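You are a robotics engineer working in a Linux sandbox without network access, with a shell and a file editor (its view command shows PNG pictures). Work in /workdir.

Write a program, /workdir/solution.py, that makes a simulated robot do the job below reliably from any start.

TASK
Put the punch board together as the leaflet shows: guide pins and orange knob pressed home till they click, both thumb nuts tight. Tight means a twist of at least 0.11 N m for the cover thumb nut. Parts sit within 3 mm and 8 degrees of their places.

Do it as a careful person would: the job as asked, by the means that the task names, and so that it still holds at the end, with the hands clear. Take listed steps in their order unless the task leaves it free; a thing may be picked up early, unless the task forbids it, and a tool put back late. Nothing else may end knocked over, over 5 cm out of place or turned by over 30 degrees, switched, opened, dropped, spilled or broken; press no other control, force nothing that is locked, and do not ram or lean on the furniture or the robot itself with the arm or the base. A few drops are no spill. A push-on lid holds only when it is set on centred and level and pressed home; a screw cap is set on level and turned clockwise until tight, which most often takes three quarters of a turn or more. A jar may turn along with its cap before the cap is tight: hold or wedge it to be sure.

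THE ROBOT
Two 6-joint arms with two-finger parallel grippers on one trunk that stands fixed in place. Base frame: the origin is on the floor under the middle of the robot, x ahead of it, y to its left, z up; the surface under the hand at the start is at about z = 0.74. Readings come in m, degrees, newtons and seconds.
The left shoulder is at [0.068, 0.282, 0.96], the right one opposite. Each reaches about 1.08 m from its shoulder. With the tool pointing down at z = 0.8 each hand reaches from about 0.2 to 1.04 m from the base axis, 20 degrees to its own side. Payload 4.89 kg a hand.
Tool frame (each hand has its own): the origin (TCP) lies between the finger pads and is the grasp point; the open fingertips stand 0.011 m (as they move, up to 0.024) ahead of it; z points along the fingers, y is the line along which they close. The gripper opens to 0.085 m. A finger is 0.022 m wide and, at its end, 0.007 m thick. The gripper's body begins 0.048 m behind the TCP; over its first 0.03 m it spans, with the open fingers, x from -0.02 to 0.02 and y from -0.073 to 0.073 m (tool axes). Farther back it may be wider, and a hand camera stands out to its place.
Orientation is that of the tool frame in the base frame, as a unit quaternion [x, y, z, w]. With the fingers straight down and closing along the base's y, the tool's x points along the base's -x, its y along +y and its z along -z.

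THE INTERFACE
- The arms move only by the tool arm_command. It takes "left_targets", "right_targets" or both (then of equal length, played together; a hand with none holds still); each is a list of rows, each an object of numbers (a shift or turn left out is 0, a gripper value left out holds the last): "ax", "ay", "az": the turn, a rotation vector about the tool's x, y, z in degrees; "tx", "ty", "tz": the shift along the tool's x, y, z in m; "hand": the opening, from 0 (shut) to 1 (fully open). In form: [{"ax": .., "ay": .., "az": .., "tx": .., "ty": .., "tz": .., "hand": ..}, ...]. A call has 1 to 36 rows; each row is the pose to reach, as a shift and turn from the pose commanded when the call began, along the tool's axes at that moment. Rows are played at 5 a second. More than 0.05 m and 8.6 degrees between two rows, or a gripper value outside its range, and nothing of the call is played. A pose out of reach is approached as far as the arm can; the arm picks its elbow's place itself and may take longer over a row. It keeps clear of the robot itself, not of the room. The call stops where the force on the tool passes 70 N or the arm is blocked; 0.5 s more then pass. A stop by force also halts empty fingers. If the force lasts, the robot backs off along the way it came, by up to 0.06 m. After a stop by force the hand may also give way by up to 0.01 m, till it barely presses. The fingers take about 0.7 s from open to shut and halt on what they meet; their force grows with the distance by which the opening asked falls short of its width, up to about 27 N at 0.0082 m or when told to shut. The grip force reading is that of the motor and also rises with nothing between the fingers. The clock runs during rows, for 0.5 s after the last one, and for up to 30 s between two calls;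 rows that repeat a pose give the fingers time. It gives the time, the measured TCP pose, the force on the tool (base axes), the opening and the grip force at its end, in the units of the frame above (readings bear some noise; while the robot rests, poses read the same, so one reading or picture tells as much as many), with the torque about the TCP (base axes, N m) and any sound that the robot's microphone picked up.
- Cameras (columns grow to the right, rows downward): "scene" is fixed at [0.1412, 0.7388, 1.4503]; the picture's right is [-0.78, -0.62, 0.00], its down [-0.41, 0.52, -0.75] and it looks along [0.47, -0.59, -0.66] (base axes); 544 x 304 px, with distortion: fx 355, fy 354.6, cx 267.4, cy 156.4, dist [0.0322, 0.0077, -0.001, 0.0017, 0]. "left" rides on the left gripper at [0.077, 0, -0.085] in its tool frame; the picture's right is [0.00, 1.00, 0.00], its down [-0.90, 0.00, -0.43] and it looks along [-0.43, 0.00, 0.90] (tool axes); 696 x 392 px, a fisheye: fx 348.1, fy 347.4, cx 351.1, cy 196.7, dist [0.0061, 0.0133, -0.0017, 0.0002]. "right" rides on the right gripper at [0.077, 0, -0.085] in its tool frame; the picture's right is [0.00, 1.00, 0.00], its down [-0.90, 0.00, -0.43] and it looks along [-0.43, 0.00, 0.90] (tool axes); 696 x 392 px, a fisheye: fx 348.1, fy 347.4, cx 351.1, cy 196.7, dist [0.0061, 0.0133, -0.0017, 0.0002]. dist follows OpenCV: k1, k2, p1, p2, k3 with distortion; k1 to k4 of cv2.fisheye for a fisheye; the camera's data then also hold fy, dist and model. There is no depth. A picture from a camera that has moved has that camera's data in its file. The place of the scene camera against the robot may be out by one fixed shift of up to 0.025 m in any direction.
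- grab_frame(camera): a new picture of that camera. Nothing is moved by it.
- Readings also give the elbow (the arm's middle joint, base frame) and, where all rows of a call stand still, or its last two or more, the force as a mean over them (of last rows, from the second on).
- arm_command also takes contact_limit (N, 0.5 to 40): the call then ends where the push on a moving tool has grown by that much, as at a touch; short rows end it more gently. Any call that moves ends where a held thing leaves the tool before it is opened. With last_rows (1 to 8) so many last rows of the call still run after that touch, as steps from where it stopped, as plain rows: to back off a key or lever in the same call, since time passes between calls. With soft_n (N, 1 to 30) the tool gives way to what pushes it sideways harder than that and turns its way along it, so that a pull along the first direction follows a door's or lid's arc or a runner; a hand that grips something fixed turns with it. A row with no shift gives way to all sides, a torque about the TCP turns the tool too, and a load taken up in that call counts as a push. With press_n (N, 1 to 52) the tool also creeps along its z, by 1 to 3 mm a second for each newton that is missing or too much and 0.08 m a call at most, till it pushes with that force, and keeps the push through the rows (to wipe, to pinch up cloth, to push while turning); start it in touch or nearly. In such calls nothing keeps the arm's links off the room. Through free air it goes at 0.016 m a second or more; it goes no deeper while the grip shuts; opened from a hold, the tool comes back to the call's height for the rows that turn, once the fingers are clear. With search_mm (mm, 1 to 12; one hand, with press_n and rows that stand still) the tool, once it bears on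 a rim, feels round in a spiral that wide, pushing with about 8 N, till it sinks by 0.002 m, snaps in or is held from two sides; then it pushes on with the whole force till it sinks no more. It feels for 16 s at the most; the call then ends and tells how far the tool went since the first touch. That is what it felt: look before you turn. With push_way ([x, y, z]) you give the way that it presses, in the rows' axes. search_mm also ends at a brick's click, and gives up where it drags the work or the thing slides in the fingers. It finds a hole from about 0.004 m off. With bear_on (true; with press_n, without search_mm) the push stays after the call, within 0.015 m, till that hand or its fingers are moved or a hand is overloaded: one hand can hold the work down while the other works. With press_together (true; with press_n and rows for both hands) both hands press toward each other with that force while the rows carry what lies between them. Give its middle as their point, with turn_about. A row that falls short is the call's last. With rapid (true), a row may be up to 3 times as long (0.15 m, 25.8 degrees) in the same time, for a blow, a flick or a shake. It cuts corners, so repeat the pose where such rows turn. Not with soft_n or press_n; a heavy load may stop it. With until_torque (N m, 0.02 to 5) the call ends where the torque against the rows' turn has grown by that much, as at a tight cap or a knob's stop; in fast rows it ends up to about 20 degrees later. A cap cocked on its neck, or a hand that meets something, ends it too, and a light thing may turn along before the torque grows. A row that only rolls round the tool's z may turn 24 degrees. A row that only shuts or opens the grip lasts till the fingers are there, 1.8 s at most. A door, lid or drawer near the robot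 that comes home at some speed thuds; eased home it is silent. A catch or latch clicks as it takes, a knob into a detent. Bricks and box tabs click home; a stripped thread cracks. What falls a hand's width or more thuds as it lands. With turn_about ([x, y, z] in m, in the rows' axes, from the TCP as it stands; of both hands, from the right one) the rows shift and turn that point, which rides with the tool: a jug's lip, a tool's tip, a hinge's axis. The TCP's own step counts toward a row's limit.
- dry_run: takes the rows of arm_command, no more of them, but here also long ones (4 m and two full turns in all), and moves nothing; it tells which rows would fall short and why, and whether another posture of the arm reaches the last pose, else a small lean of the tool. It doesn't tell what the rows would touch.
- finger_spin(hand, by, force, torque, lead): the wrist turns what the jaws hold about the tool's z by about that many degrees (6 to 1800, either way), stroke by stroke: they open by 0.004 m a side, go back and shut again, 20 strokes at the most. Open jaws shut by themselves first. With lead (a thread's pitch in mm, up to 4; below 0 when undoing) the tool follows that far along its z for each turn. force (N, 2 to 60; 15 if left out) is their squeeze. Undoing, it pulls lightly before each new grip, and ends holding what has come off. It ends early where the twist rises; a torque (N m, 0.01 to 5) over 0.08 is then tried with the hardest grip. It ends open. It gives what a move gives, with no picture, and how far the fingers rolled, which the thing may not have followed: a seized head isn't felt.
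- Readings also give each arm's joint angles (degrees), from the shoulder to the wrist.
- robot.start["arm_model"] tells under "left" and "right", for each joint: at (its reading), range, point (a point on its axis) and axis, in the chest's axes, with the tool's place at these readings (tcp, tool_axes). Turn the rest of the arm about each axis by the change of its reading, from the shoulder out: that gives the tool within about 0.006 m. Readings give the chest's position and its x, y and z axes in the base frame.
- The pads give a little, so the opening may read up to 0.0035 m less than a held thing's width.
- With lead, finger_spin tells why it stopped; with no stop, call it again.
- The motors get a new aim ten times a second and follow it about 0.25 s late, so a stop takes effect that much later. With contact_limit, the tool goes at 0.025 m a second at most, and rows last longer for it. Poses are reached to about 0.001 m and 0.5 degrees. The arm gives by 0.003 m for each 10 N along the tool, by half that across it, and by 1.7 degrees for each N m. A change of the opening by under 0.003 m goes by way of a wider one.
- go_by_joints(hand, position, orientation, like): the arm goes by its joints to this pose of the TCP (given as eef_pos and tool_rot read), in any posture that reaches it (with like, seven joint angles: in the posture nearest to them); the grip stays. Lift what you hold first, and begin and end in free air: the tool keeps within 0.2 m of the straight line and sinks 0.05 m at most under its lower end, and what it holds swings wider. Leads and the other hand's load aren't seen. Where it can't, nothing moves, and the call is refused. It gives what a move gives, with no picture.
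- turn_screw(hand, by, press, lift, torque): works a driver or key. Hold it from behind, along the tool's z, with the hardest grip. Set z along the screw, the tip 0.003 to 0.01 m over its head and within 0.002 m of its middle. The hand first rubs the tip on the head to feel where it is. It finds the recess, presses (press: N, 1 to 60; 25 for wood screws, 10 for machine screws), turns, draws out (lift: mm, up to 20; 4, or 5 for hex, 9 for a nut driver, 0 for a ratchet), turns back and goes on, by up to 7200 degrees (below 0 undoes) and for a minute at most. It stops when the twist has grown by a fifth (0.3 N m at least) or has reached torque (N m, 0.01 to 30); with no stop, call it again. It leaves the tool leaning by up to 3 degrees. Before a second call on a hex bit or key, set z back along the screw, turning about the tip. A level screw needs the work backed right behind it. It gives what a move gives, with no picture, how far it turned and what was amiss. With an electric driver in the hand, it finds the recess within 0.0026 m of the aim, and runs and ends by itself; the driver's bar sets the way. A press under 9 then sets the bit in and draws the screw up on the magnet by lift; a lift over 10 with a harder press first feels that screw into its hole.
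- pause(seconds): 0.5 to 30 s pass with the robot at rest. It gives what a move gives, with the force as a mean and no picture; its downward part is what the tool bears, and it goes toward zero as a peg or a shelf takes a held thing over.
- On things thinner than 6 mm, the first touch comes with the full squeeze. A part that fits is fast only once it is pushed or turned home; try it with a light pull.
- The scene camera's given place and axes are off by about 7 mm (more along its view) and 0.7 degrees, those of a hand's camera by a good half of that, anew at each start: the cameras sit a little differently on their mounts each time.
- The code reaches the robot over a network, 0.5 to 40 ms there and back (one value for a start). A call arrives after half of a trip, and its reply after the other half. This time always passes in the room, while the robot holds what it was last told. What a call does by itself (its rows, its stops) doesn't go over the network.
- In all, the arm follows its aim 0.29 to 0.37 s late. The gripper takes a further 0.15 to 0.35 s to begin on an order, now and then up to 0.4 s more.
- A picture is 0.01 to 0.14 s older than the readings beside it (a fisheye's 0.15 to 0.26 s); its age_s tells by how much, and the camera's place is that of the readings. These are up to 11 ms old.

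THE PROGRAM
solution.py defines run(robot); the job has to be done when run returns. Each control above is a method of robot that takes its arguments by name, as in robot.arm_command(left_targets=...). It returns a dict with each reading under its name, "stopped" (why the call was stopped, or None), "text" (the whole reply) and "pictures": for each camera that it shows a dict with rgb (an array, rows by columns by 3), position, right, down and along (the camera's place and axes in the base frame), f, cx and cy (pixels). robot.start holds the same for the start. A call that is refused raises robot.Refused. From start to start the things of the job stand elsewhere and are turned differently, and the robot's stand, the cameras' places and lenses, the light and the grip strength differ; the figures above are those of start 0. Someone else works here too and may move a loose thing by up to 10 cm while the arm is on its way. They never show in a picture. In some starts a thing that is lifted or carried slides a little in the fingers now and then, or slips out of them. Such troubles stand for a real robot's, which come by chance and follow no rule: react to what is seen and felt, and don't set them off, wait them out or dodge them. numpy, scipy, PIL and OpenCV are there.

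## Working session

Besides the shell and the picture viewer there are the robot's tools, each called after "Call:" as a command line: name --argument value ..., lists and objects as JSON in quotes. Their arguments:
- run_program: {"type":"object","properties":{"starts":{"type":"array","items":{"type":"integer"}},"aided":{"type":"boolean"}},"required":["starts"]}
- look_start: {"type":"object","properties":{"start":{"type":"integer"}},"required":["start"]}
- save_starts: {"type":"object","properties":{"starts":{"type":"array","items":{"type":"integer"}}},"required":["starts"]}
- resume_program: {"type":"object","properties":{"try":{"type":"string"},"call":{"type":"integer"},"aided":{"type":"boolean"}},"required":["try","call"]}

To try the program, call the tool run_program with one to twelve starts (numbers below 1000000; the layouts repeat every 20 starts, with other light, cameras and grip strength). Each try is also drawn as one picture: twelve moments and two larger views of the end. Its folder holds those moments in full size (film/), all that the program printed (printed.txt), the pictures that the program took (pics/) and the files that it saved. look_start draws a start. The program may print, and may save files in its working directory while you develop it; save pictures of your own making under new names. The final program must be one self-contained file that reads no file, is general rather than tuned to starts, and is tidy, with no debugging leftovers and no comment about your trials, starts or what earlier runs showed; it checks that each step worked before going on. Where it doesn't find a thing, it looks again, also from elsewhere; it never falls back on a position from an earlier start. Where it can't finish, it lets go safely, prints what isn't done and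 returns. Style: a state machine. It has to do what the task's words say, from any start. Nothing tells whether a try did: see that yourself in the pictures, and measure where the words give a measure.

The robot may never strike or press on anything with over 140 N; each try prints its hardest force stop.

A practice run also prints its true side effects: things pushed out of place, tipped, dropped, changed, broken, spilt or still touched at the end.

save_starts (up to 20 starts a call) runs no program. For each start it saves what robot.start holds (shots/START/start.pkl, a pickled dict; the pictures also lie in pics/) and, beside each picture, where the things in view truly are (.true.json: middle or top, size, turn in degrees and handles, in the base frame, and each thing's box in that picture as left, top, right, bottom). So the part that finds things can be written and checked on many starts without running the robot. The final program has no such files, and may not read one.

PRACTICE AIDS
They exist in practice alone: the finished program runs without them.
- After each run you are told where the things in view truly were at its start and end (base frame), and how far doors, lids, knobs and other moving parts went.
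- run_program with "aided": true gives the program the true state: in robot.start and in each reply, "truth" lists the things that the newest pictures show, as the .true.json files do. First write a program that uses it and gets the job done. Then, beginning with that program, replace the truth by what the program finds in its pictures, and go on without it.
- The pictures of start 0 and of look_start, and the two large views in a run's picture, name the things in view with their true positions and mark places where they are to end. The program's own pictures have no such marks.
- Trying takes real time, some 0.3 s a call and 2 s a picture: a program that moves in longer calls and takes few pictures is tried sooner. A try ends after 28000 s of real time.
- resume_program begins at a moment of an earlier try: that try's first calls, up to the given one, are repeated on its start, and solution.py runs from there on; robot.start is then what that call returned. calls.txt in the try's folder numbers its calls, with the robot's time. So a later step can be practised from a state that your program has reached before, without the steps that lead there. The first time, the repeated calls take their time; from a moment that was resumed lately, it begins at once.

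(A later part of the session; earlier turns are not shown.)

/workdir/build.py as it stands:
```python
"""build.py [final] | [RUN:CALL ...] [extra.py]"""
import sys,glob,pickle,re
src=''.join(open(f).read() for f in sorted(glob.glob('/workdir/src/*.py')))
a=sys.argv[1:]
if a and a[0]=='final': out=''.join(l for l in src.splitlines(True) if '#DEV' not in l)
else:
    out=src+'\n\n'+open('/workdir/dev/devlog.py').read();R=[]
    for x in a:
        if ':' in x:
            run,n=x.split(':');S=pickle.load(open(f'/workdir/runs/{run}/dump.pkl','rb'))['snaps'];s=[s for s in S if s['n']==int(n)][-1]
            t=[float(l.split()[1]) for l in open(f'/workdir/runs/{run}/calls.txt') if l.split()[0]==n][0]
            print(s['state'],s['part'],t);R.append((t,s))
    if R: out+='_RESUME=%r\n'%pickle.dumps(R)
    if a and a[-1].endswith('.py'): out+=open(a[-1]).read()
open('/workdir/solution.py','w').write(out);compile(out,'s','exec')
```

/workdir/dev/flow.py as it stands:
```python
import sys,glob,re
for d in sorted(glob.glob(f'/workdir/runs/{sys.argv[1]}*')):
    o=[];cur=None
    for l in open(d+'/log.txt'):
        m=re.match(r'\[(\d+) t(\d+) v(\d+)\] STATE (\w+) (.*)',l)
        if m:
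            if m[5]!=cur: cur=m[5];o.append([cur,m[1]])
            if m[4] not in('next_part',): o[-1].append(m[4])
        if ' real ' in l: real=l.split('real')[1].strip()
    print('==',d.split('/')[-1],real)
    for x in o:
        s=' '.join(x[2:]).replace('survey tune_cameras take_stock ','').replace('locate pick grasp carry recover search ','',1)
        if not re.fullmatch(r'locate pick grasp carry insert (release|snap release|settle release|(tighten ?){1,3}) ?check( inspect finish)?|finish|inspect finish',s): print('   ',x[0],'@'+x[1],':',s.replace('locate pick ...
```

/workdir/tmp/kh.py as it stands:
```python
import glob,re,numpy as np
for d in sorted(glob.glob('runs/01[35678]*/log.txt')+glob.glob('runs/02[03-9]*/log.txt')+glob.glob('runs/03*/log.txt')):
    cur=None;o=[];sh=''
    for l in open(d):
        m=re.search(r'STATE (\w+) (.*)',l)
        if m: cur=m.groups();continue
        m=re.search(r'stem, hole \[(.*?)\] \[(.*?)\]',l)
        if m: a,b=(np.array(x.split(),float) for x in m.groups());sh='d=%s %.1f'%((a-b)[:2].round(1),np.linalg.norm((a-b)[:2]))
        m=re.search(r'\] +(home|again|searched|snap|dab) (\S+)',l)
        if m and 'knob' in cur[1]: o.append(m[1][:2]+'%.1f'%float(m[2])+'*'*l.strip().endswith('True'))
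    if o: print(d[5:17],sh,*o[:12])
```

```bash
cd /workdir && python3 dev/flow.py 031; python3 tmp/kh.py | grep ^031; cat dev/hidden.py | head -30; python3 dev/hidden.py 031; for d in runs/031*/; do echo -n "$(basename $d) "; grep -h "seat orange" $d/log.txt | tail -1 | sed 's/.*knob//'; done
```

```text
== 031_start140 2013.53 cpu 152.39
    head cover @287 : LPG CI draw_near settle RC
== 031_start141 2136.17 cpu 152.49
    head cover @344 : LPG CI draw_near settle RC
== 031_start142 2270.56 cpu 194.41
    head cover @286 : LPG CI draw_near settle RC
    right thumb nut @344 : LPG locate search SURVEY LPG lay_down LPG CI tighten tighten tighten check
== 031_start143 2158.36 cpu 161.89
    head cover @286 : LPG CI draw_near settle RC
    left thumb nut @316 : LPG lay_down LPG CI tighten tighten tighten check
== 031_start144 2101.32 cpu 150.15
    head cover @293 : LPG CI draw_near settle RC
== 031_start145 2110.67 cpu 153.05
    head cover @278 : LPG CI draw_near settle RC
== 031_start146 2178.82 cpu 149.32
    notch punch @203 : LPG locate search LPG CI RC
    head cover @308 : LPG CI draw_near settle RC
    orange knob @392 : LPG CI snap RC push check straighten RC
== 031_start147 2116.94 cpu 166.37
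    head cover @287 : LPG CI draw_near settle RC
    right thumb nut @340 : locate search LPG CI tighten tighten tighten check
    orange knob @392 : LPG CI dab snap RC
== 031_start148 2385.38 cpu 232.17
    right spring @179 : locate SURVEY SURVEY LPG CI RC
    inch fence @307 : LPG lay_down recover search LPG lay_down LPG CI RC
    head cover @411 : LPG CI draw_near settle RC
== 031_start149 2071.28 cpu 150.14
    head cover @293 : LPG CI draw_near settle RC
== 031_start152 2069.69 cpu 156.35
    head cover @290 : LPG CI draw_near settle RC
== 031_start154 2092.66 cpu 157.93
    left spring @146 : locate search LPG CI RC
    head cover @297 : LPG CI draw_near settle RC
    orange knob @384 : LPG CI dab snap RC
031_start140 d=[-0.9 -0.8] 1.2 ho1.6 sn0.8*
031_start141 d=[ 0.2 -0.3] 0.4 ho1.5 sn0.5*
031_start142 d=[-0.6 -0.6] 0.8 ho1.1 sn2.3 sn-0.4*
031_start143 d=[-1.5  1.5] 2.2 ho1.5 sn0.3*
031_start144 d=[-1.4  0.1] 1.4 ho1.3 sn0.3*
031_start145 d=[ 0.7 -1.1] 1.3 ho1.3 sn0.3*
031_start146 d=[-0.4 -0.1] 0.4 ho1.3 sn1.2 sn1.5
031_start147 d=[0.3 0.1] 0.3 ho6.9 ag6.8 da1.3 sn0.5*
031_start148 d=[-0.1  0.8] 0.8 ho2.9 sn1.4*
031_start149 d=[-0.6  0.8] 1.0 ho1.4 sn0.2*
031_start152 d=[1.1 0.2] 1.1 ho1.6 sn0.8*
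031_start154 d=[-2.   0.3] 2.0 ho6.2 ag6.2 da2.5 sn-0.8*
import sys,glob,pickle,numpy as np
for r in sorted(glob.glob(f'/workdir/runs/{sys.argv[1]}*/dump.pkl')):
    D=pickle.load(open(r,'rb'));S=D['snaps'];c=[s for s in S if s['part']==8 and s['state']=='insert'][0];B=c['things'][0]['pose'];o={}
    for v in D['views'][:c['v']]:
        for t in v['truth'] or []:
            p=np.linalg.inv(B)@np.r_[np.array(t['centre'])*1000,1]
            if abs(p[0])<20 and abs(p[1]-52)<14 and any(k in t['name'] for k in('spring','guide','notch')): o[t['name'][:5],int(np.round(p[0]/13))]='(%.0f %.0f %.0f T%d)'%(*p[:3],t['tilt'])
    print(r.split('/')[-2],*['%s%s'%(k[0],o[k]) for k in sorted(o)])
031_start140
031_start141
031_start142
031_start143
031_start144
031_start145
031_start146
031_start147
031_start148
031_start149
031_start152
031_start154
031_start140  (-0.3 39.1 44.1 | -0.0 0.4 2.1) 0.68 [1.45 0.49 2.12] False 
031_start141  (1.0 39.1 44.5 | -0.0 -0.5 3.3) 0.68 [1.98 0.9  3.38] False 
031_start142  (0.6 39.5 43.4 | 0.2 0.3 3.8) 0.67 [ 1.56 -0.27  3.79] False 
031_start143  (0.5 39.3 43.2 | -0.0 -0.6 3.3) 0.69 [ 1.6  -0.38  3.37] False 
031_start144  (0.6 39.6 43.5 | -0.0 -0.4 4.3) 0.71 [ 1.5  -0.09  4.33] False 
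031_start145  (-0.3 39.3 43.8 | 0.0 0.3 3.6) 0.66 [1.57 0.18 3.56] False 
031_start146  (0.6 39.1 43.2 | -0.0 -0.6 4.5) 0.67 [ 2.   -0.43  4.51] True 
031_start147  (0.6 39.1 43.6 | 0.0 -0.3 3.6) 0.70 [1.84 0.02 3.59] False 
031_start148  (0.4 39.9 43.8 | -0.0 -0.2 4.2) 0.67 [1.15 0.15 4.22] False 
031_start149  (0.6 39.6 44.1 | -0.0 -0.9 4.2) 0.64 [1.46 0.5  4.35] False 
031_start152  (-0.1 40.1 43.7 | 0.0 0.6 4.8) 0.64 [1.03 0.04 4.86] False 
031_start154  (-0.6 39.4 43.2 | 0.0 0.7 4.7) 0.65 [ 1.82 -0.42  4.77] False 
```

View /workdir/runs/031_start152/film.png

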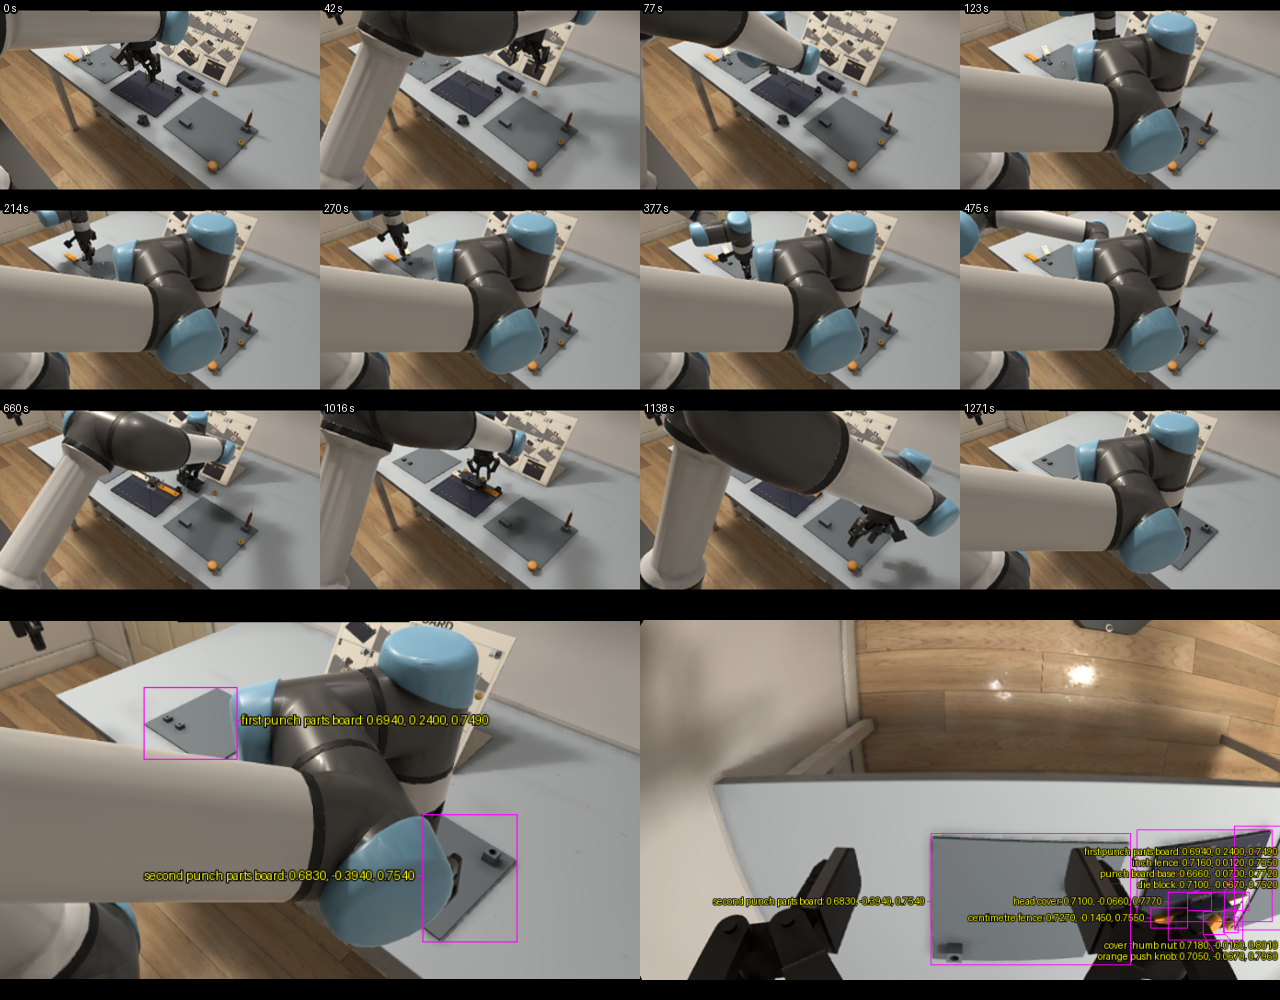

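```bash
cd /workdir && cat > tmp/ends.py <<'E'
import sys,glob,cv2,numpy as np
ims=[]
for d in sorted(glob.glob(f'runs/{sys.argv[1]}*')):
    p=sorted(glob.glob(d+'/pics/*.png'))[-1]
    im=cv2.imread(p)[20:300,160:540].copy();cv2.putText(im,d[-8:],(4,16),0,0.55,(0,255,255),2);ims.append(im)
while len(ims)%4: ims.append(0*ims[0])
cv2.imwrite('tmp/ends.png',np.vstack([np.hstack(ims[i:i+4]) for i in range(0,len(ims),4)]))
E
python3 tmp/ends.py 031; ls runs/031_start152/pics | tail -4; grep final runs/031_start152/log.txt
```

```text
488_right.json
488_right.png
490_right.json
490_right.png
[439 t1262 v136]    final inch fence 0.78 [0.56 0.15 0.63]
[439 t1262 v136]    final centimetre fence 0.81 [0.6  0.28 0.6 ]
[439 t1262 v136]    final head cover 0.57 [ 1.   -0.12  0.28]
[439 t1262 v136]    final stylus 0.76 [1.08 0.49 0.09]
```

View /workdir/tmp/ends.png

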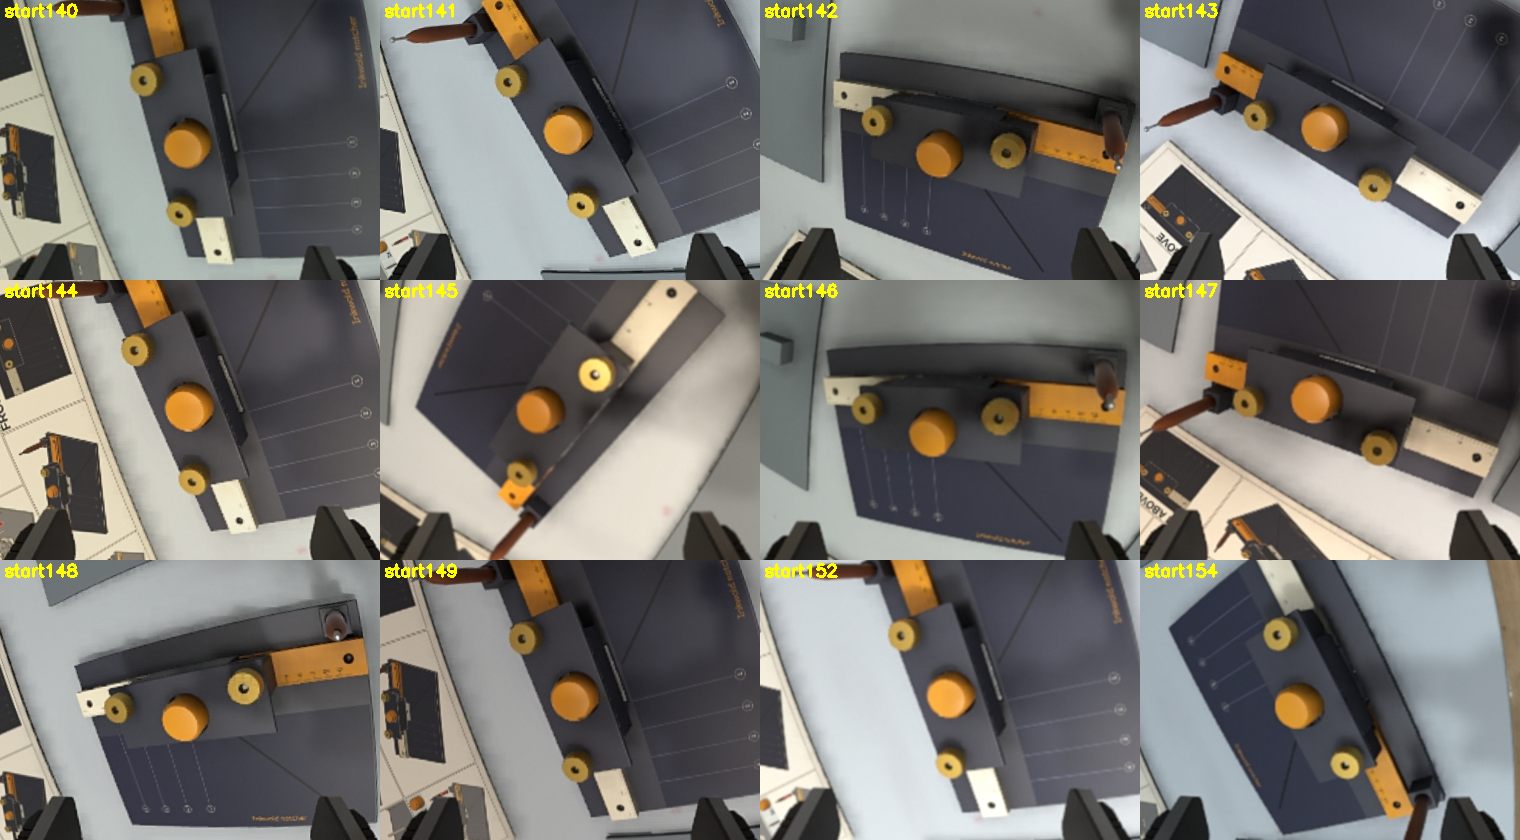

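```bash
cd /workdir && python3 build.py final && wc -l solution.py && awk 'length>120' solution.py | wc -l && grep -n -i "dev\b\|devn\|log(\|truth\|open(\|pickle\|trial\|start [0-9]" solution.py | grep -v "np.log(" ; python3 -m pyflakes solution.py 2>&1 | head; sed -n 1,510p solution.py
```

```text
2022 solution.py
0
486:    def misses(trial):
487:        moved = pivot @ nudge(trial) @ inner
508:    def adopt(trial):
510:            view.correct(trial[6:])
511:        return pose @ nudge(trial)
513:    def misses(trial):
514:        moved = adopt(trial)
python3.13: No module named pyflakes
"""Puts the punch board together as its leaflet shows.

The hand cameras survey the table, and each thing is found by fitting its shape to the pictures. A state machine
(Job) then takes the parts in the leaflet's order: locate, pick, grasp, carry, insert by touch, press till it clicks
or spin till it is tight, and check. A part that has been moved or has slipped is looked for and taken anew.
"""

import re
from collections import Counter, namedtuple
from functools import cache, cached_property
from itertools import islice, product

import cv2
import numpy as np
from scipy import ndimage
from scipy.spatial import cKDTree
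from scipy.spatial.transform import Rotation

# ---------------------------------------------------------------- geometry
# Lengths are in mm, angles in degrees, poses are 4 x 4 matrices.

UP = np.array([0.0, 0.0, 1.0])


def shift(x=0.0, y=0.0, z=0.0):
    pose = np.eye(4)
    pose[:3, 3] = x, y, z
    return pose


def turn(x=0.0, y=0.0, z=0.0):
    pose = np.eye(4)
    pose[:3, :3] = cv2.Rodrigues(np.radians([x, y, z]))[0]
    return pose


def inv(pose):
    out = np.eye(4)
    out[:3, :3] = pose[:3, :3].T
    out[:3, 3] = -pose[:3, :3].T @ pose[:3, 3]
    return out


def apply(pose, points):
    return np.asarray(points, float) @ pose[:3, :3].T + pose[:3, 3]


def placed(pose, position):
    out = pose.copy()
    out[:3, 3] = position
    return out


def nudge(step):
    return shift(*step[:3]) @ turn(*step[3:6])


def turn_of(pose):
    return Rotation.from_matrix(pose[:3, :3]).as_rotvec(degrees=True)


def gap(a, b):
    """The distance and the angle between two poses."""
    return np.linalg.norm(a[:3, 3] - b[:3, 3]), np.linalg.norm(turn_of(inv(a) @ b))


def unit(vectors):
    return vectors / (np.linalg.norm(vectors, axis=-1, keepdims=True) + 1e-12)


def angle(a, b):
    return np.degrees(np.arccos(np.clip(unit(a) @ unit(b), -1, 1)))


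def heading(vector):
    return np.degrees(np.arctan2(vector[1], vector[0]))


def about(point, motion):
    return shift(*point) @ motion @ shift(*-np.asarray(point))


def wrap(degrees):
    return (degrees + 180) % 360 - 180


def swing(a, b):
    """The shortest turn that brings direction a to direction b."""
    return turn(*unit(np.cross(a, b)) * angle(a, b))


class View:
    """A picture, with the pose and the lens of its camera."""

    def __init__(self, picture, camera):
        self.rgb, self.given = picture["rgb"], camera
        self.lens = np.array([picture["f"], picture.get("fy", picture["f"]), picture["cx"], picture["cy"]])
        self.dist = np.array(picture["dist"], float)
        self.blind = np.zeros(self.rgb.shape[:2], np.uint8)
        self.correct(np.zeros(10))

    def correct(self, mount):
        """Takes over a calibration: shift, turn, focal length, centre and distortion."""
        self.pose = self.given @ nudge(mount)
        self.eye = self.pose[:3, 3]
        self.focal = self.lens[:2] * (1 + mount[6] / 100)
        self.centre = self.lens[2:] + mount[7:9]
        self.k = self.dist[:4] + [mount[9] / 100, 0, 0, 0]

    def stretch(self, theta):
        t, k = theta * theta, self.k
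        return 1 + t * (k[0] + t * (k[1] + t * (k[2] + t * k[3])))

    def project(self, points):
        q = (points - self.eye) @ self.pose[:3, :3]
        r = np.hypot(q[..., 0], q[..., 1]) + 1e-9
        theta = np.arctan2(r, q[..., 2])
        return q[..., :2] * (theta * self.stretch(theta) / r)[..., None] * self.focal + self.centre

    def rays(self, pixels):
        m = (pixels - self.centre) / self.focal
        bent = theta = np.hypot(m[..., 0], m[..., 1]) + 1e-9
        for _ in range(8):
            theta = bent / self.stretch(theta)
        q = np.concatenate([m * (np.sin(theta) / bent)[..., None], np.cos(theta)[..., None]], -1)
        return q @ self.pose[:3, :3].T

    def on_level(self, pixels, z):
        rays = self.rays(pixels)
        return self.eye + rays * ((z - self.eye[2]) / np.minimum(rays[..., 2], -1e-3))[..., None]

    def mask(self, shape, pose, border):
        """Marks the part of the picture that a shape covers as blind."""
        for corners in shape.corners:
            points = np.array([k * corners[:, None] + (1 - k) * corners for k in (0.25, 0.5)]).reshape(-1, 3)
            hull = cv2.convexHull(np.round(self.project(apply(pose, points))).astype(np.int32))
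            cv2.fillConvexPoly(self.blind, hull, 1)
            cv2.polylines(self.blind, [hull], True, 1, border)

    def explain(self, points, strokes):
        """Marks the edges of a known thing, so that they count little as those of another."""
        ends = self.project(np.stack([points - strokes / 2, points + strokes / 2], 1))
        cv2.polylines(self.novelty, list(np.round(ends).astype(np.int32)), False, 0.35, 2)

    def shows(self, pixels, border=4):
        rows, columns = self.blind.shape
        u, v = pixels[..., 0], pixels[..., 1]
        inside = (u > border) & (u < columns - 1 - border) & (v > border) & (v < rows - 1 - border)
        return inside & (self.blind[np.where(inside, v, 0).astype(int), np.where(inside, u, 0).astype(int)] == 0)

    @cached_property
    def novelty(self):
        return np.ones(self.blind.shape, np.float32)

    @cached_property
    def grey(self):
        """The colour of the table, which shows the camera's colour cast."""
        colours = self.rgb[::6, ::6][self.blind[::6, ::6] == 0].astype(float)
        warmth = (colours[:, 0] + 8) / (colours[:, 2] + 8)
        return np.percentile(colours[warmth < 1.15 * np.percentile(warmth, 40)], 75, axis=0)


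def sample(image, pixels):
    columns, rows = np.moveaxis(pixels.astype(np.float32), -1, 0)
    return cv2.remap(image, columns, rows, cv2.INTER_CUBIC, borderMode=cv2.BORDER_REPLICATE).astype(np.float32)


STEP, LIGHT_LINE, DARK_LINE = 0, 1, -1


class Shape:
    """A thing's form: convex solids, and points along the edges that a picture shows of it."""

    def __init__(self, spacing=1.5, shiny=False):
        self.spacing = self.stroke = spacing
        self.shiny = shiny
        self.points, self.tangents = np.zeros((0, 3)), np.zeros((0, 3))
        self.kinds, self.ids = np.zeros(0, int), np.zeros(0, int)
        self.planes, self.starts = np.zeros((0, 4)), []
        self.corners, self.rods = [], []

    def add(self, points, tangents, kind):
        self.ids = np.append(self.ids, [len(self.points)] * len(points))
        self.kinds = np.append(self.kinds, [kind] * len(points))
        self.points = np.vstack([self.points, points])
        self.tangents = np.vstack([self.tangents, np.broadcast_to(tangents, points.shape)])
        return self

    def spread(self, length, least=2):
        count = max(least, int(length / self.spacing + 0.618))
        return (np.arange(count) + 0.5) / count

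    def line(self, a, b, kind=STEP):
        a, b = np.array(a, float), np.array(b, float)
        return self.add(a + np.outer(self.spread(np.linalg.norm(b - a)), b - a), unit(b - a), kind)

    def outline(self, polygon, z):
        for a, b in zip(polygon, polygon[1:] + polygon[:1]):
            self.line((*a, z), (*b, z))
        return self

    def ring(self, x, y, z, radius, kind=STEP):
        a = 2 * np.pi * self.spread(2 * np.pi * radius, 16)
        c, s = np.cos(a), np.sin(a)
        return self.add(np.c_[x + radius * c, y + radius * s, z + 0 * a], np.c_[-s, c, 0 * a], kind)

    def solid(self, polygon, low, high):
        """An upright prism over a convex, anticlockwise polygon."""
        p = np.array(polygon, float)
        normals = unit((np.roll(p, -1, 0) - p) @ [[0, -1], [1, 0]])
        sides = np.c_[normals, np.zeros(len(p)), (normals * p).sum(1)]
        self.starts.append(len(self.planes))
        self.planes = np.vstack([self.planes, sides, [0, 0, 1, high], [0, 0, -1, -low]])
        self.corners.append(np.array([(*xy, z) for xy in p for z in (low, high)]))
        return self

    def frame(self, polygon, low, high):
        for xy in polygon:
            self.line((*xy, low), (*xy, high))
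        return self.outline(polygon, low).outline(polygon, high)

    def prism(self, polygon, low, high):
        return self.solid(polygon, low, high).frame(polygon, low, high)

    def rod(self, x, y, radius, low, high, rims=True):
        a = np.arange(12) * np.pi / 6
        self.rods.append((x, y, radius, low + (high - low) * self.spread(high - low)))
        if rims:
            self.ring(x, y, low, radius).ring(x, y, high, radius)
        return self.solid(np.c_[x + radius * np.cos(a), y + radius * np.sin(a)], low, high)

    def hides(self, points, eye, margin=-0.05):
        """Which of the points lie behind the solids, seen from the eye."""
        room = self.planes[:, 3] + margin - points @ self.planes[:, :3].T
        rate = (eye - points) @ self.planes[:, :3].T + 1e-9
        enter = np.maximum.reduceat(np.where(rate < 0, room / rate, 0), self.starts, 1)
        leave = np.minimum.reduceat(np.where(rate > 0, room / rate, 1), self.starts, 1)
        return (enter < leave).any(1)

    def distances(self, points):
        """About how far each point is from each solid; below 0 inside."""
        return np.maximum.reduceat(points @ self.planes[:, :3].T - self.planes[:, 3], self.starts, 1)

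    @cached_property
    def skin(self):
        sides = [(x + radius * np.cos(a), y + radius * np.sin(a), z)
                 for x, y, radius, heights in self.rods for z in heights[::2] for a in np.arange(6) * np.pi / 3]
        return np.vstack([self.points, *self.corners, *sides])

    @cached_property
    def middle(self):
        return (self.skin.min(0) + self.skin.max(0)) / 2

    @cached_property
    def radius(self):
        return np.linalg.norm(self.skin - self.middle, axis=1).max()

    def edges(self, eye):
        """The edge points in sight of the eye, with their tangents, kinds and edge numbers.

        A shiny rod that is seen from the side also shows a light line along its axis.
        """
        parts = [(self.points, self.tangents, self.kinds, self.ids)]
        for x, y, radius, heights in self.rods:
            towards, away = np.arctan2(eye[1] - y, eye[0] - x), np.hypot(eye[0] - x, eye[1] - y) + 1e-9
            half, n = np.arccos(min(1.0, radius / away)), len(heights)
            lines = [(radius, towards - half, STEP), (radius, towards + half, STEP)] if half > 0.8 else []
            if self.shiny and abs(eye[2] - heights.mean()) < 0.7 * away:
                lines.append((0, 0, LIGHT_LINE))
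            for out, a, kind in lines:
                foot = np.array([x + out * np.cos(a), y + out * np.sin(a), 0])
                parts.append((foot + np.outer(heights, UP), np.tile(UP, (n, 1)),
                              np.full(n, kind), np.full(n, -len(parts))))
        parts = [np.concatenate(column) for column in zip(*parts)]
        seen = ~self.hides(parts[0], eye) | self.shiny & (parts[2] == LIGHT_LINE)
        return [column[seen] for column in parts]


def box(x0, x1, y0, y1):
    return [(x0, y0), (x1, y0), (x1, y1), (x0, y1)]


# ---------------------------------------------------------------- the things of the job

TABLE = 740.0
DOWN = turn(y=180)
CAMERA = shift(77, 0, -85) @ turn(y=-25.5) @ turn(z=90)


def base_shape():
    plate, pocket = box(-129.8, 129.8, -93.9, 93.9), box(-25, 25, 18.9, 68.9)
    s = Shape(3).solid(plate, 0, 4.6).frame(plate, 0, 10).outline(pocket, 10).outline(pocket, 4.6)
    for side in (box(-129.8, -25, -93.9, 93.9), box(25, 129.8, -93.9, 93.9),
                 box(-26, 26, -93.9, 18.9), box(-26, 26, 68.9, 93.9)):
        s.solid(side, 0, 10)
    for x in (-50, 50):
        s.rod(x, 55, 3, 10, 62, False).ring(x, 55, 10, 3).ring(x, 55, 64, 1.4)
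    for x in (-117, 117):
        s.rod(x, 55, 3, 10, 16, False).ring(x, 55, 10, 3)
    for x in -25.4 * np.arange(1, 5):
        s.line((x, -64, 10), (x, 13, 10), LIGHT_LINE).ring(x, -71.1, 10, 3.9, LIGHT_LINE)
    s.line((8, 12, 10), (94, -74, 10), DARK_LINE).line((-129, 16, 10), (129, 16, 10))
    return s.prism(box(102.2, 121.8, 73.2, 92.8), 10, 32).ring(112, 83, 32, 7.2)


def die_shape():
    plate, block = box(-23.9, 23.9, -23.9, 23.9), box(-23.9, 23.9, -2, 23.9)
    s = Shape().solid(plate, 0, 4.9).solid(block, 0, 14.8)
    s.outline(plate, 0.5).outline(box(-23.9, 23.9, -23.9, -2), 4.9).outline(block, 14.8)
    for side in (-1, 1):
        for y, low, high in ((-23.9, 0.5, 4.9), (-2, 4.9, 14.8), (23.9, 0.5, 14.8)):
            s.line((23.9 * side, y, low), (23.9 * side, y, high))
        s.ring(13 * side, 10.9, 14.8, 3.5).line((0, -17.3, 4.9), (14.2 * side, -2, 4.9))
    return s


def punch_shape():
    s = Shape().prism(box(-22, 22, -10.6, 11), 19.1, 29).prism(box(-15, 15, -27.8, -10.6), 19.1, 29)
    s.prism([(0, -26.8), (12.9, -13.4), (-12.9, -13.4)], 0, 19.1).rod(0, -14.9, 5, 29, 35)
    return s.ring(0, -14.9, 35.5, 3.6).ring(-13, 0, 29, 3.7).ring(13, 0, 29, 3.7)


def cover_shape():
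    s = Shape(2).frame(box(-62, 62, -25.9, 25.9), 30, 33.3).ring(0, -4.9, 33.3, 16.7)
    for side in (box(-62, -14, -25.9, 25.9), box(14, 62, -25.9, 25.9), box(-15, 15, -25.9, -19), box(-15, 15, 9, 25.9)):
        s.solid(side, 30, 33.3)
    s.prism(box(-38, 38, 23, 25.9), 0.9, 30).prism(box(-38, 38, -25.9, -23), 0.9, 30)
    for x in (-50, 50):
        s.prism(box(x - 11.7, x + 11.7, -1.7, 21.7), 0, 30).ring(x, 10, 33.3, 4.55)
    return s


def fence_shape():
    return Shape(2).prism(box(-51.3, 51.3, -12.8, 12.8), 0, 9.7).ring(-28.5, 0, 9.7, 4.05).ring(38.5, 0, 9.7, 3.85)


def pin_shape():
    return Shape(shiny=True).rod(0, 0, 3, 2, 35.5, False).ring(0, 0, 0, 1.5).ring(0, 0, 37.5, 1.5)


def spring_shape():
    return Shape(1).rod(0, 0, 5.8, 0.3, 13.5).ring(0, 0, 0.3, 4.5).ring(0, 0, 13.5, 4.5)


def nut_shape():
    s = Shape().rod(0, 0, 9, 0, 3).rod(0, 0, 11, 3, 13).ring(0, 0, 14, 10)
    return s.ring(0, 0, 0, 3.3).ring(0, 0, 14, 3.3)


def knob_shape():
    return Shape().rod(0, 0, 15, 0, 21.4).rod(0, 0, 13.1, 21.4, 25, False).ring(0, 0, 25, 13.1).ring(0, 0, 0, 5.4)


def stylus_shape():
    s = Shape(2).rod(0, 0, 6, 0, 72, False).rod(0, 0, 1.1, 92, 103, False)
    return s.ring(0, 0, 0, 6).ring(0, 0, 91, 3).ring(0, 0, 105, 2.2)


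def leaflet_shape():
    s = Shape(6).solid(box(-210, 210, -4, 300), -4, 0).solid(box(-210, 210, 75, 225), -130, 0)
    s.outline(box(-210, 210, 0, 300), 0)
    for y in (8, 95, 182, 269):
        s.line((-201.5, y, 0), (201.5, y, 0), DARK_LINE)
    for x, low in ((-201.5, 8), (-100.7, 8), (0, 95), (100.7, 95), (201.5, 8)):
        s.line((x, low, 0), (x, 269, 0), DARK_LINE)
    return s


def board_shape(stands=(), blocks=()):
    s = Shape(4).prism(box(-130, 130, -120, 120), 0, 6)
    s.spacing = 1.5
    for x, y, half, top, bore in stands:
        s.prism(box(x - half, x + half, y - half, y + half), 6, top).ring(x, y, top, bore)
    for outline, top in blocks:
        s.prism(outline, 6, top)
    return s


def fingertips(width):
    """How far the fingertips stand ahead of the TCP."""
    return np.sqrt(57.15 ** 2 - (width / 2 - 5.7) ** 2) - 32.8


@cache
def hand_shape(width, whole=True):
    """The fingers at an opening and, if whole, the gripper's body, the camera and the wrist too."""
    s, y, tip = Shape(5), width / 2, fingertips(width)
    for half, inner, outer, low, high in ((11, y, y + 7.5, tip - 38, tip), (7.5, y + 7, y + 14, tip - 42, tip - 7),
                                          (19.5, y, y + 32, tip - 58, tip - 42),
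                                          (19.5, 0.6 * y, min(73, y + 48), -60, tip - 55)):
        s.prism(box(-half, half, inner, outer), low, high).prism(box(-half, half, -outer, -inner), low, high)
    if whole:
        s.spacing = 15
        s.prism(box(-20, 20, -73, 73), -78, -48).prism(box(-38, 38, -60, 60), -145, -78)
        s.prism(box(30, 100, -24, 24), -125, -72).rod(0, 0, 48, -300, -145)
    return s


# ---------------------------------------------------------------- fitting shapes to pictures

class Trace:
    """The edges of a shape as a view should show them, and where the view does show them."""

    def __init__(self, view, shape, pose, others=()):
        points, tangents, kinds, ids = shape.edges(apply(inv(pose), view.eye))
        world = apply(pose, points)
        pixels = view.project(world)
        along = view.project(world + 0.1 * tangents @ pose[:3, :3].T) - pixels
        length = np.linalg.norm(along, axis=1) * np.linalg.norm(world - view.eye, axis=1) / view.focal[0] / 0.1
        keep = view.shows(pixels) & (length > 0.15)
        for other in others:
            back = inv(other.pose)
            keep &= ~other.shape.hides(apply(back, world), apply(back, view.eye), -0.6)
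        self.view, self.share = view, length[keep].sum() / (length.sum() + 1e-9)
        self.points, self.tangents, self.kinds, self.ids = points[keep], tangents[keep], kinds[keep], ids[keep]
        self.pixels, self.length = pixels[keep], np.minimum(length[keep], 1)
        self.along = unit(along[keep])
        self.normals = self.along @ [[0, 1], [-1, 0]]

    def crowded(self):
        """Where two edges run so close that the picture can't tell them apart."""
        i, j = cKDTree(self.pixels).query_pairs(5.0, output_type="ndarray").T
        apart = np.abs(((self.pixels[i] - self.pixels[j]) * self.normals[i]).sum(1))
        parallel = np.abs((self.normals[i] * self.normals[j]).sum(1)) > 0.9
        pair = (self.ids[i] != self.ids[j]) & parallel & (apart < 2.5)
        return np.isin(np.arange(len(self.pixels)), np.r_[i[pair], j[pair]])

    def response(self, profile):
        step = np.linalg.norm(profile[..., 5:-1] + profile[..., 4:-2] - profile[..., 2:-4] - profile[..., 1:-5], axis=0)
        grey = profile.mean(0)
        ridge = (2 * grey[:, 3:-3] - grey[:, :-6] - grey[:, 6:]) * self.kinds[:, None]
        return np.where(self.kinds[:, None] == STEP, step / 3, ridge)

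    def search(self, reach):
        """Looks across each edge, up to reach pixels either way, for the best step or line."""
        offsets = np.arange(-np.ceil(reach) - 2, np.ceil(reach) + 2.1, 0.5)
        across = self.pixels[:, None] + offsets[:, None] * self.normals[:, None]
        profile = sum(sample(self.view.rgb, across + s * self.along[:, None]) for s in (-1.2, 0, 1.2)) / 3
        profile = np.array(cv2.split(profile))
        response, light = self.response(profile), self.response(255 * (profile / 255) ** 2.2)
        before, here, after = light[:, :-2], light[:, 1:-1], light[:, 2:]
        offsets = offsets[4:-4]
        contrast = np.maximum(response[:, 1:-1], 0) / (2.0 + 0.025 * profile[..., 4:-4].mean(0))
        quality = (here >= before) * (here > after) * contrast ** 2 / (1 + contrast ** 2)
        best = np.argmax(quality * (1 + 0.1 * np.log1p(contrast)) * np.exp(-0.7 * (offsets / reach) ** 2), 1)
        at = np.arange(len(best)), best
        bend = np.minimum(before[at] - 2 * here[at] + after[at], -1e-6)
        self.offset = offsets[best] + 0.5 * np.clip(0.5 * (before[at] - after[at]) / bend, -0.5, 0.5)
        self.found = self.pixels + self.offset[:, None] * self.normals
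        self.quality = quality[at] * sample(self.view.novelty, self.found[None])[0]
        self.worth = self.length * np.where(self.crowded(), 0.25, 1)
        return self

    def misses(self, pose):
        return ((self.view.project(apply(pose, self.points)) - self.found) * self.normals).sum(1)


def traces_of(shape, pose, views, reach, others=()):
    traces = [Trace(view, shape, pose, others) for view in views]
    return [trace.search(reach) for trace in traces if len(trace.points) > 5]


def agreement(traces):
    """The share of the edges, 0 to 1, that the pictures show just where they should be."""
    hits = sum((t.worth * t.quality * np.exp(-0.5 * (t.offset / 0.8) ** 2)).sum() for t in traces)
    return hits / (sum(t.worth.sum() for t in traces) + 3)


def solve(misses, values, spreads, traces, scale):
    """Robust least squares; each value is drawn towards 0 according to its spread."""
    weights = np.concatenate([trace.worth * trace.quality for trace in traces])
    for _ in range(3):
        now = misses(values)
        slopes = np.array([misses(values + 1e-3 * e) - now for e in np.eye(len(values))]) / 1e-3
        weighted = slopes * weights / (1 + (now / scale) ** 2) ** 2
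        pull = 1 / np.square(spreads)
        values = values - np.linalg.solve(weighted @ slopes.T + np.diag(pull), weighted @ now + pull * values)
    return values


def fit(shape, pose, views, spreads=(5, 5, 5, 5, 5, 5), reaches=(6, 4, 2.5, 1.5), others=(), pivot=None):
    """Moves a shape about a pivot till its edges lie on those in the views. Gives its pose and the agreement."""
    pivot = shift(*apply(pose, shape.middle)) if pivot is None else pivot
    values, inner = np.zeros(6), inv(pivot) @ pose

    def misses(trial):
        moved = pivot @ nudge(trial) @ inner
        return np.concatenate([trace.misses(moved) for trace in traces])

    for reach in reaches:
        traces = traces_of(shape, pose, views, reach, others)
        if not traces:
            return pose, 0.0
        values = solve(misses, values, spreads, traces, 0.6 * reach)
        pose = pivot @ nudge(values) @ inner
    return pose, agreement(traces_of(shape, pose, views, 2, others))


def best_fit(shape, guesses, views, *how, **more):
    return max((fit(shape, pose, views, *how, **more) for pose in guesses), key=lambda f: f[1], default=(None, 0.0))


def calibrate(shape, pose, views, mount):
    """Fits a camera's mount and lens along with the pose of a level shape. Gives both and the agreement."""
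    values = np.r_[np.zeros(6), mount]
    spreads = np.array([9, 9, 0.05, 0.01, 0.01, 5, 3, 3, 7, 0.6, 0.6, 0.6, 0.3, 1, 1, 0.2])

    def adopt(trial):
        for view in views:
            view.correct(trial[6:])
```

```bash
cd /workdir && sed -i 's/\btrial\b/tweak/g' src/c_fit.py && python3 build.py final && cp solution.py solution_032.py && rm -rf src_v7 && cp -r src src_v7 && md5sum solution.py
```

```text
ed8b411cc193b1457caa2c2af396f9d7  solution.py
```

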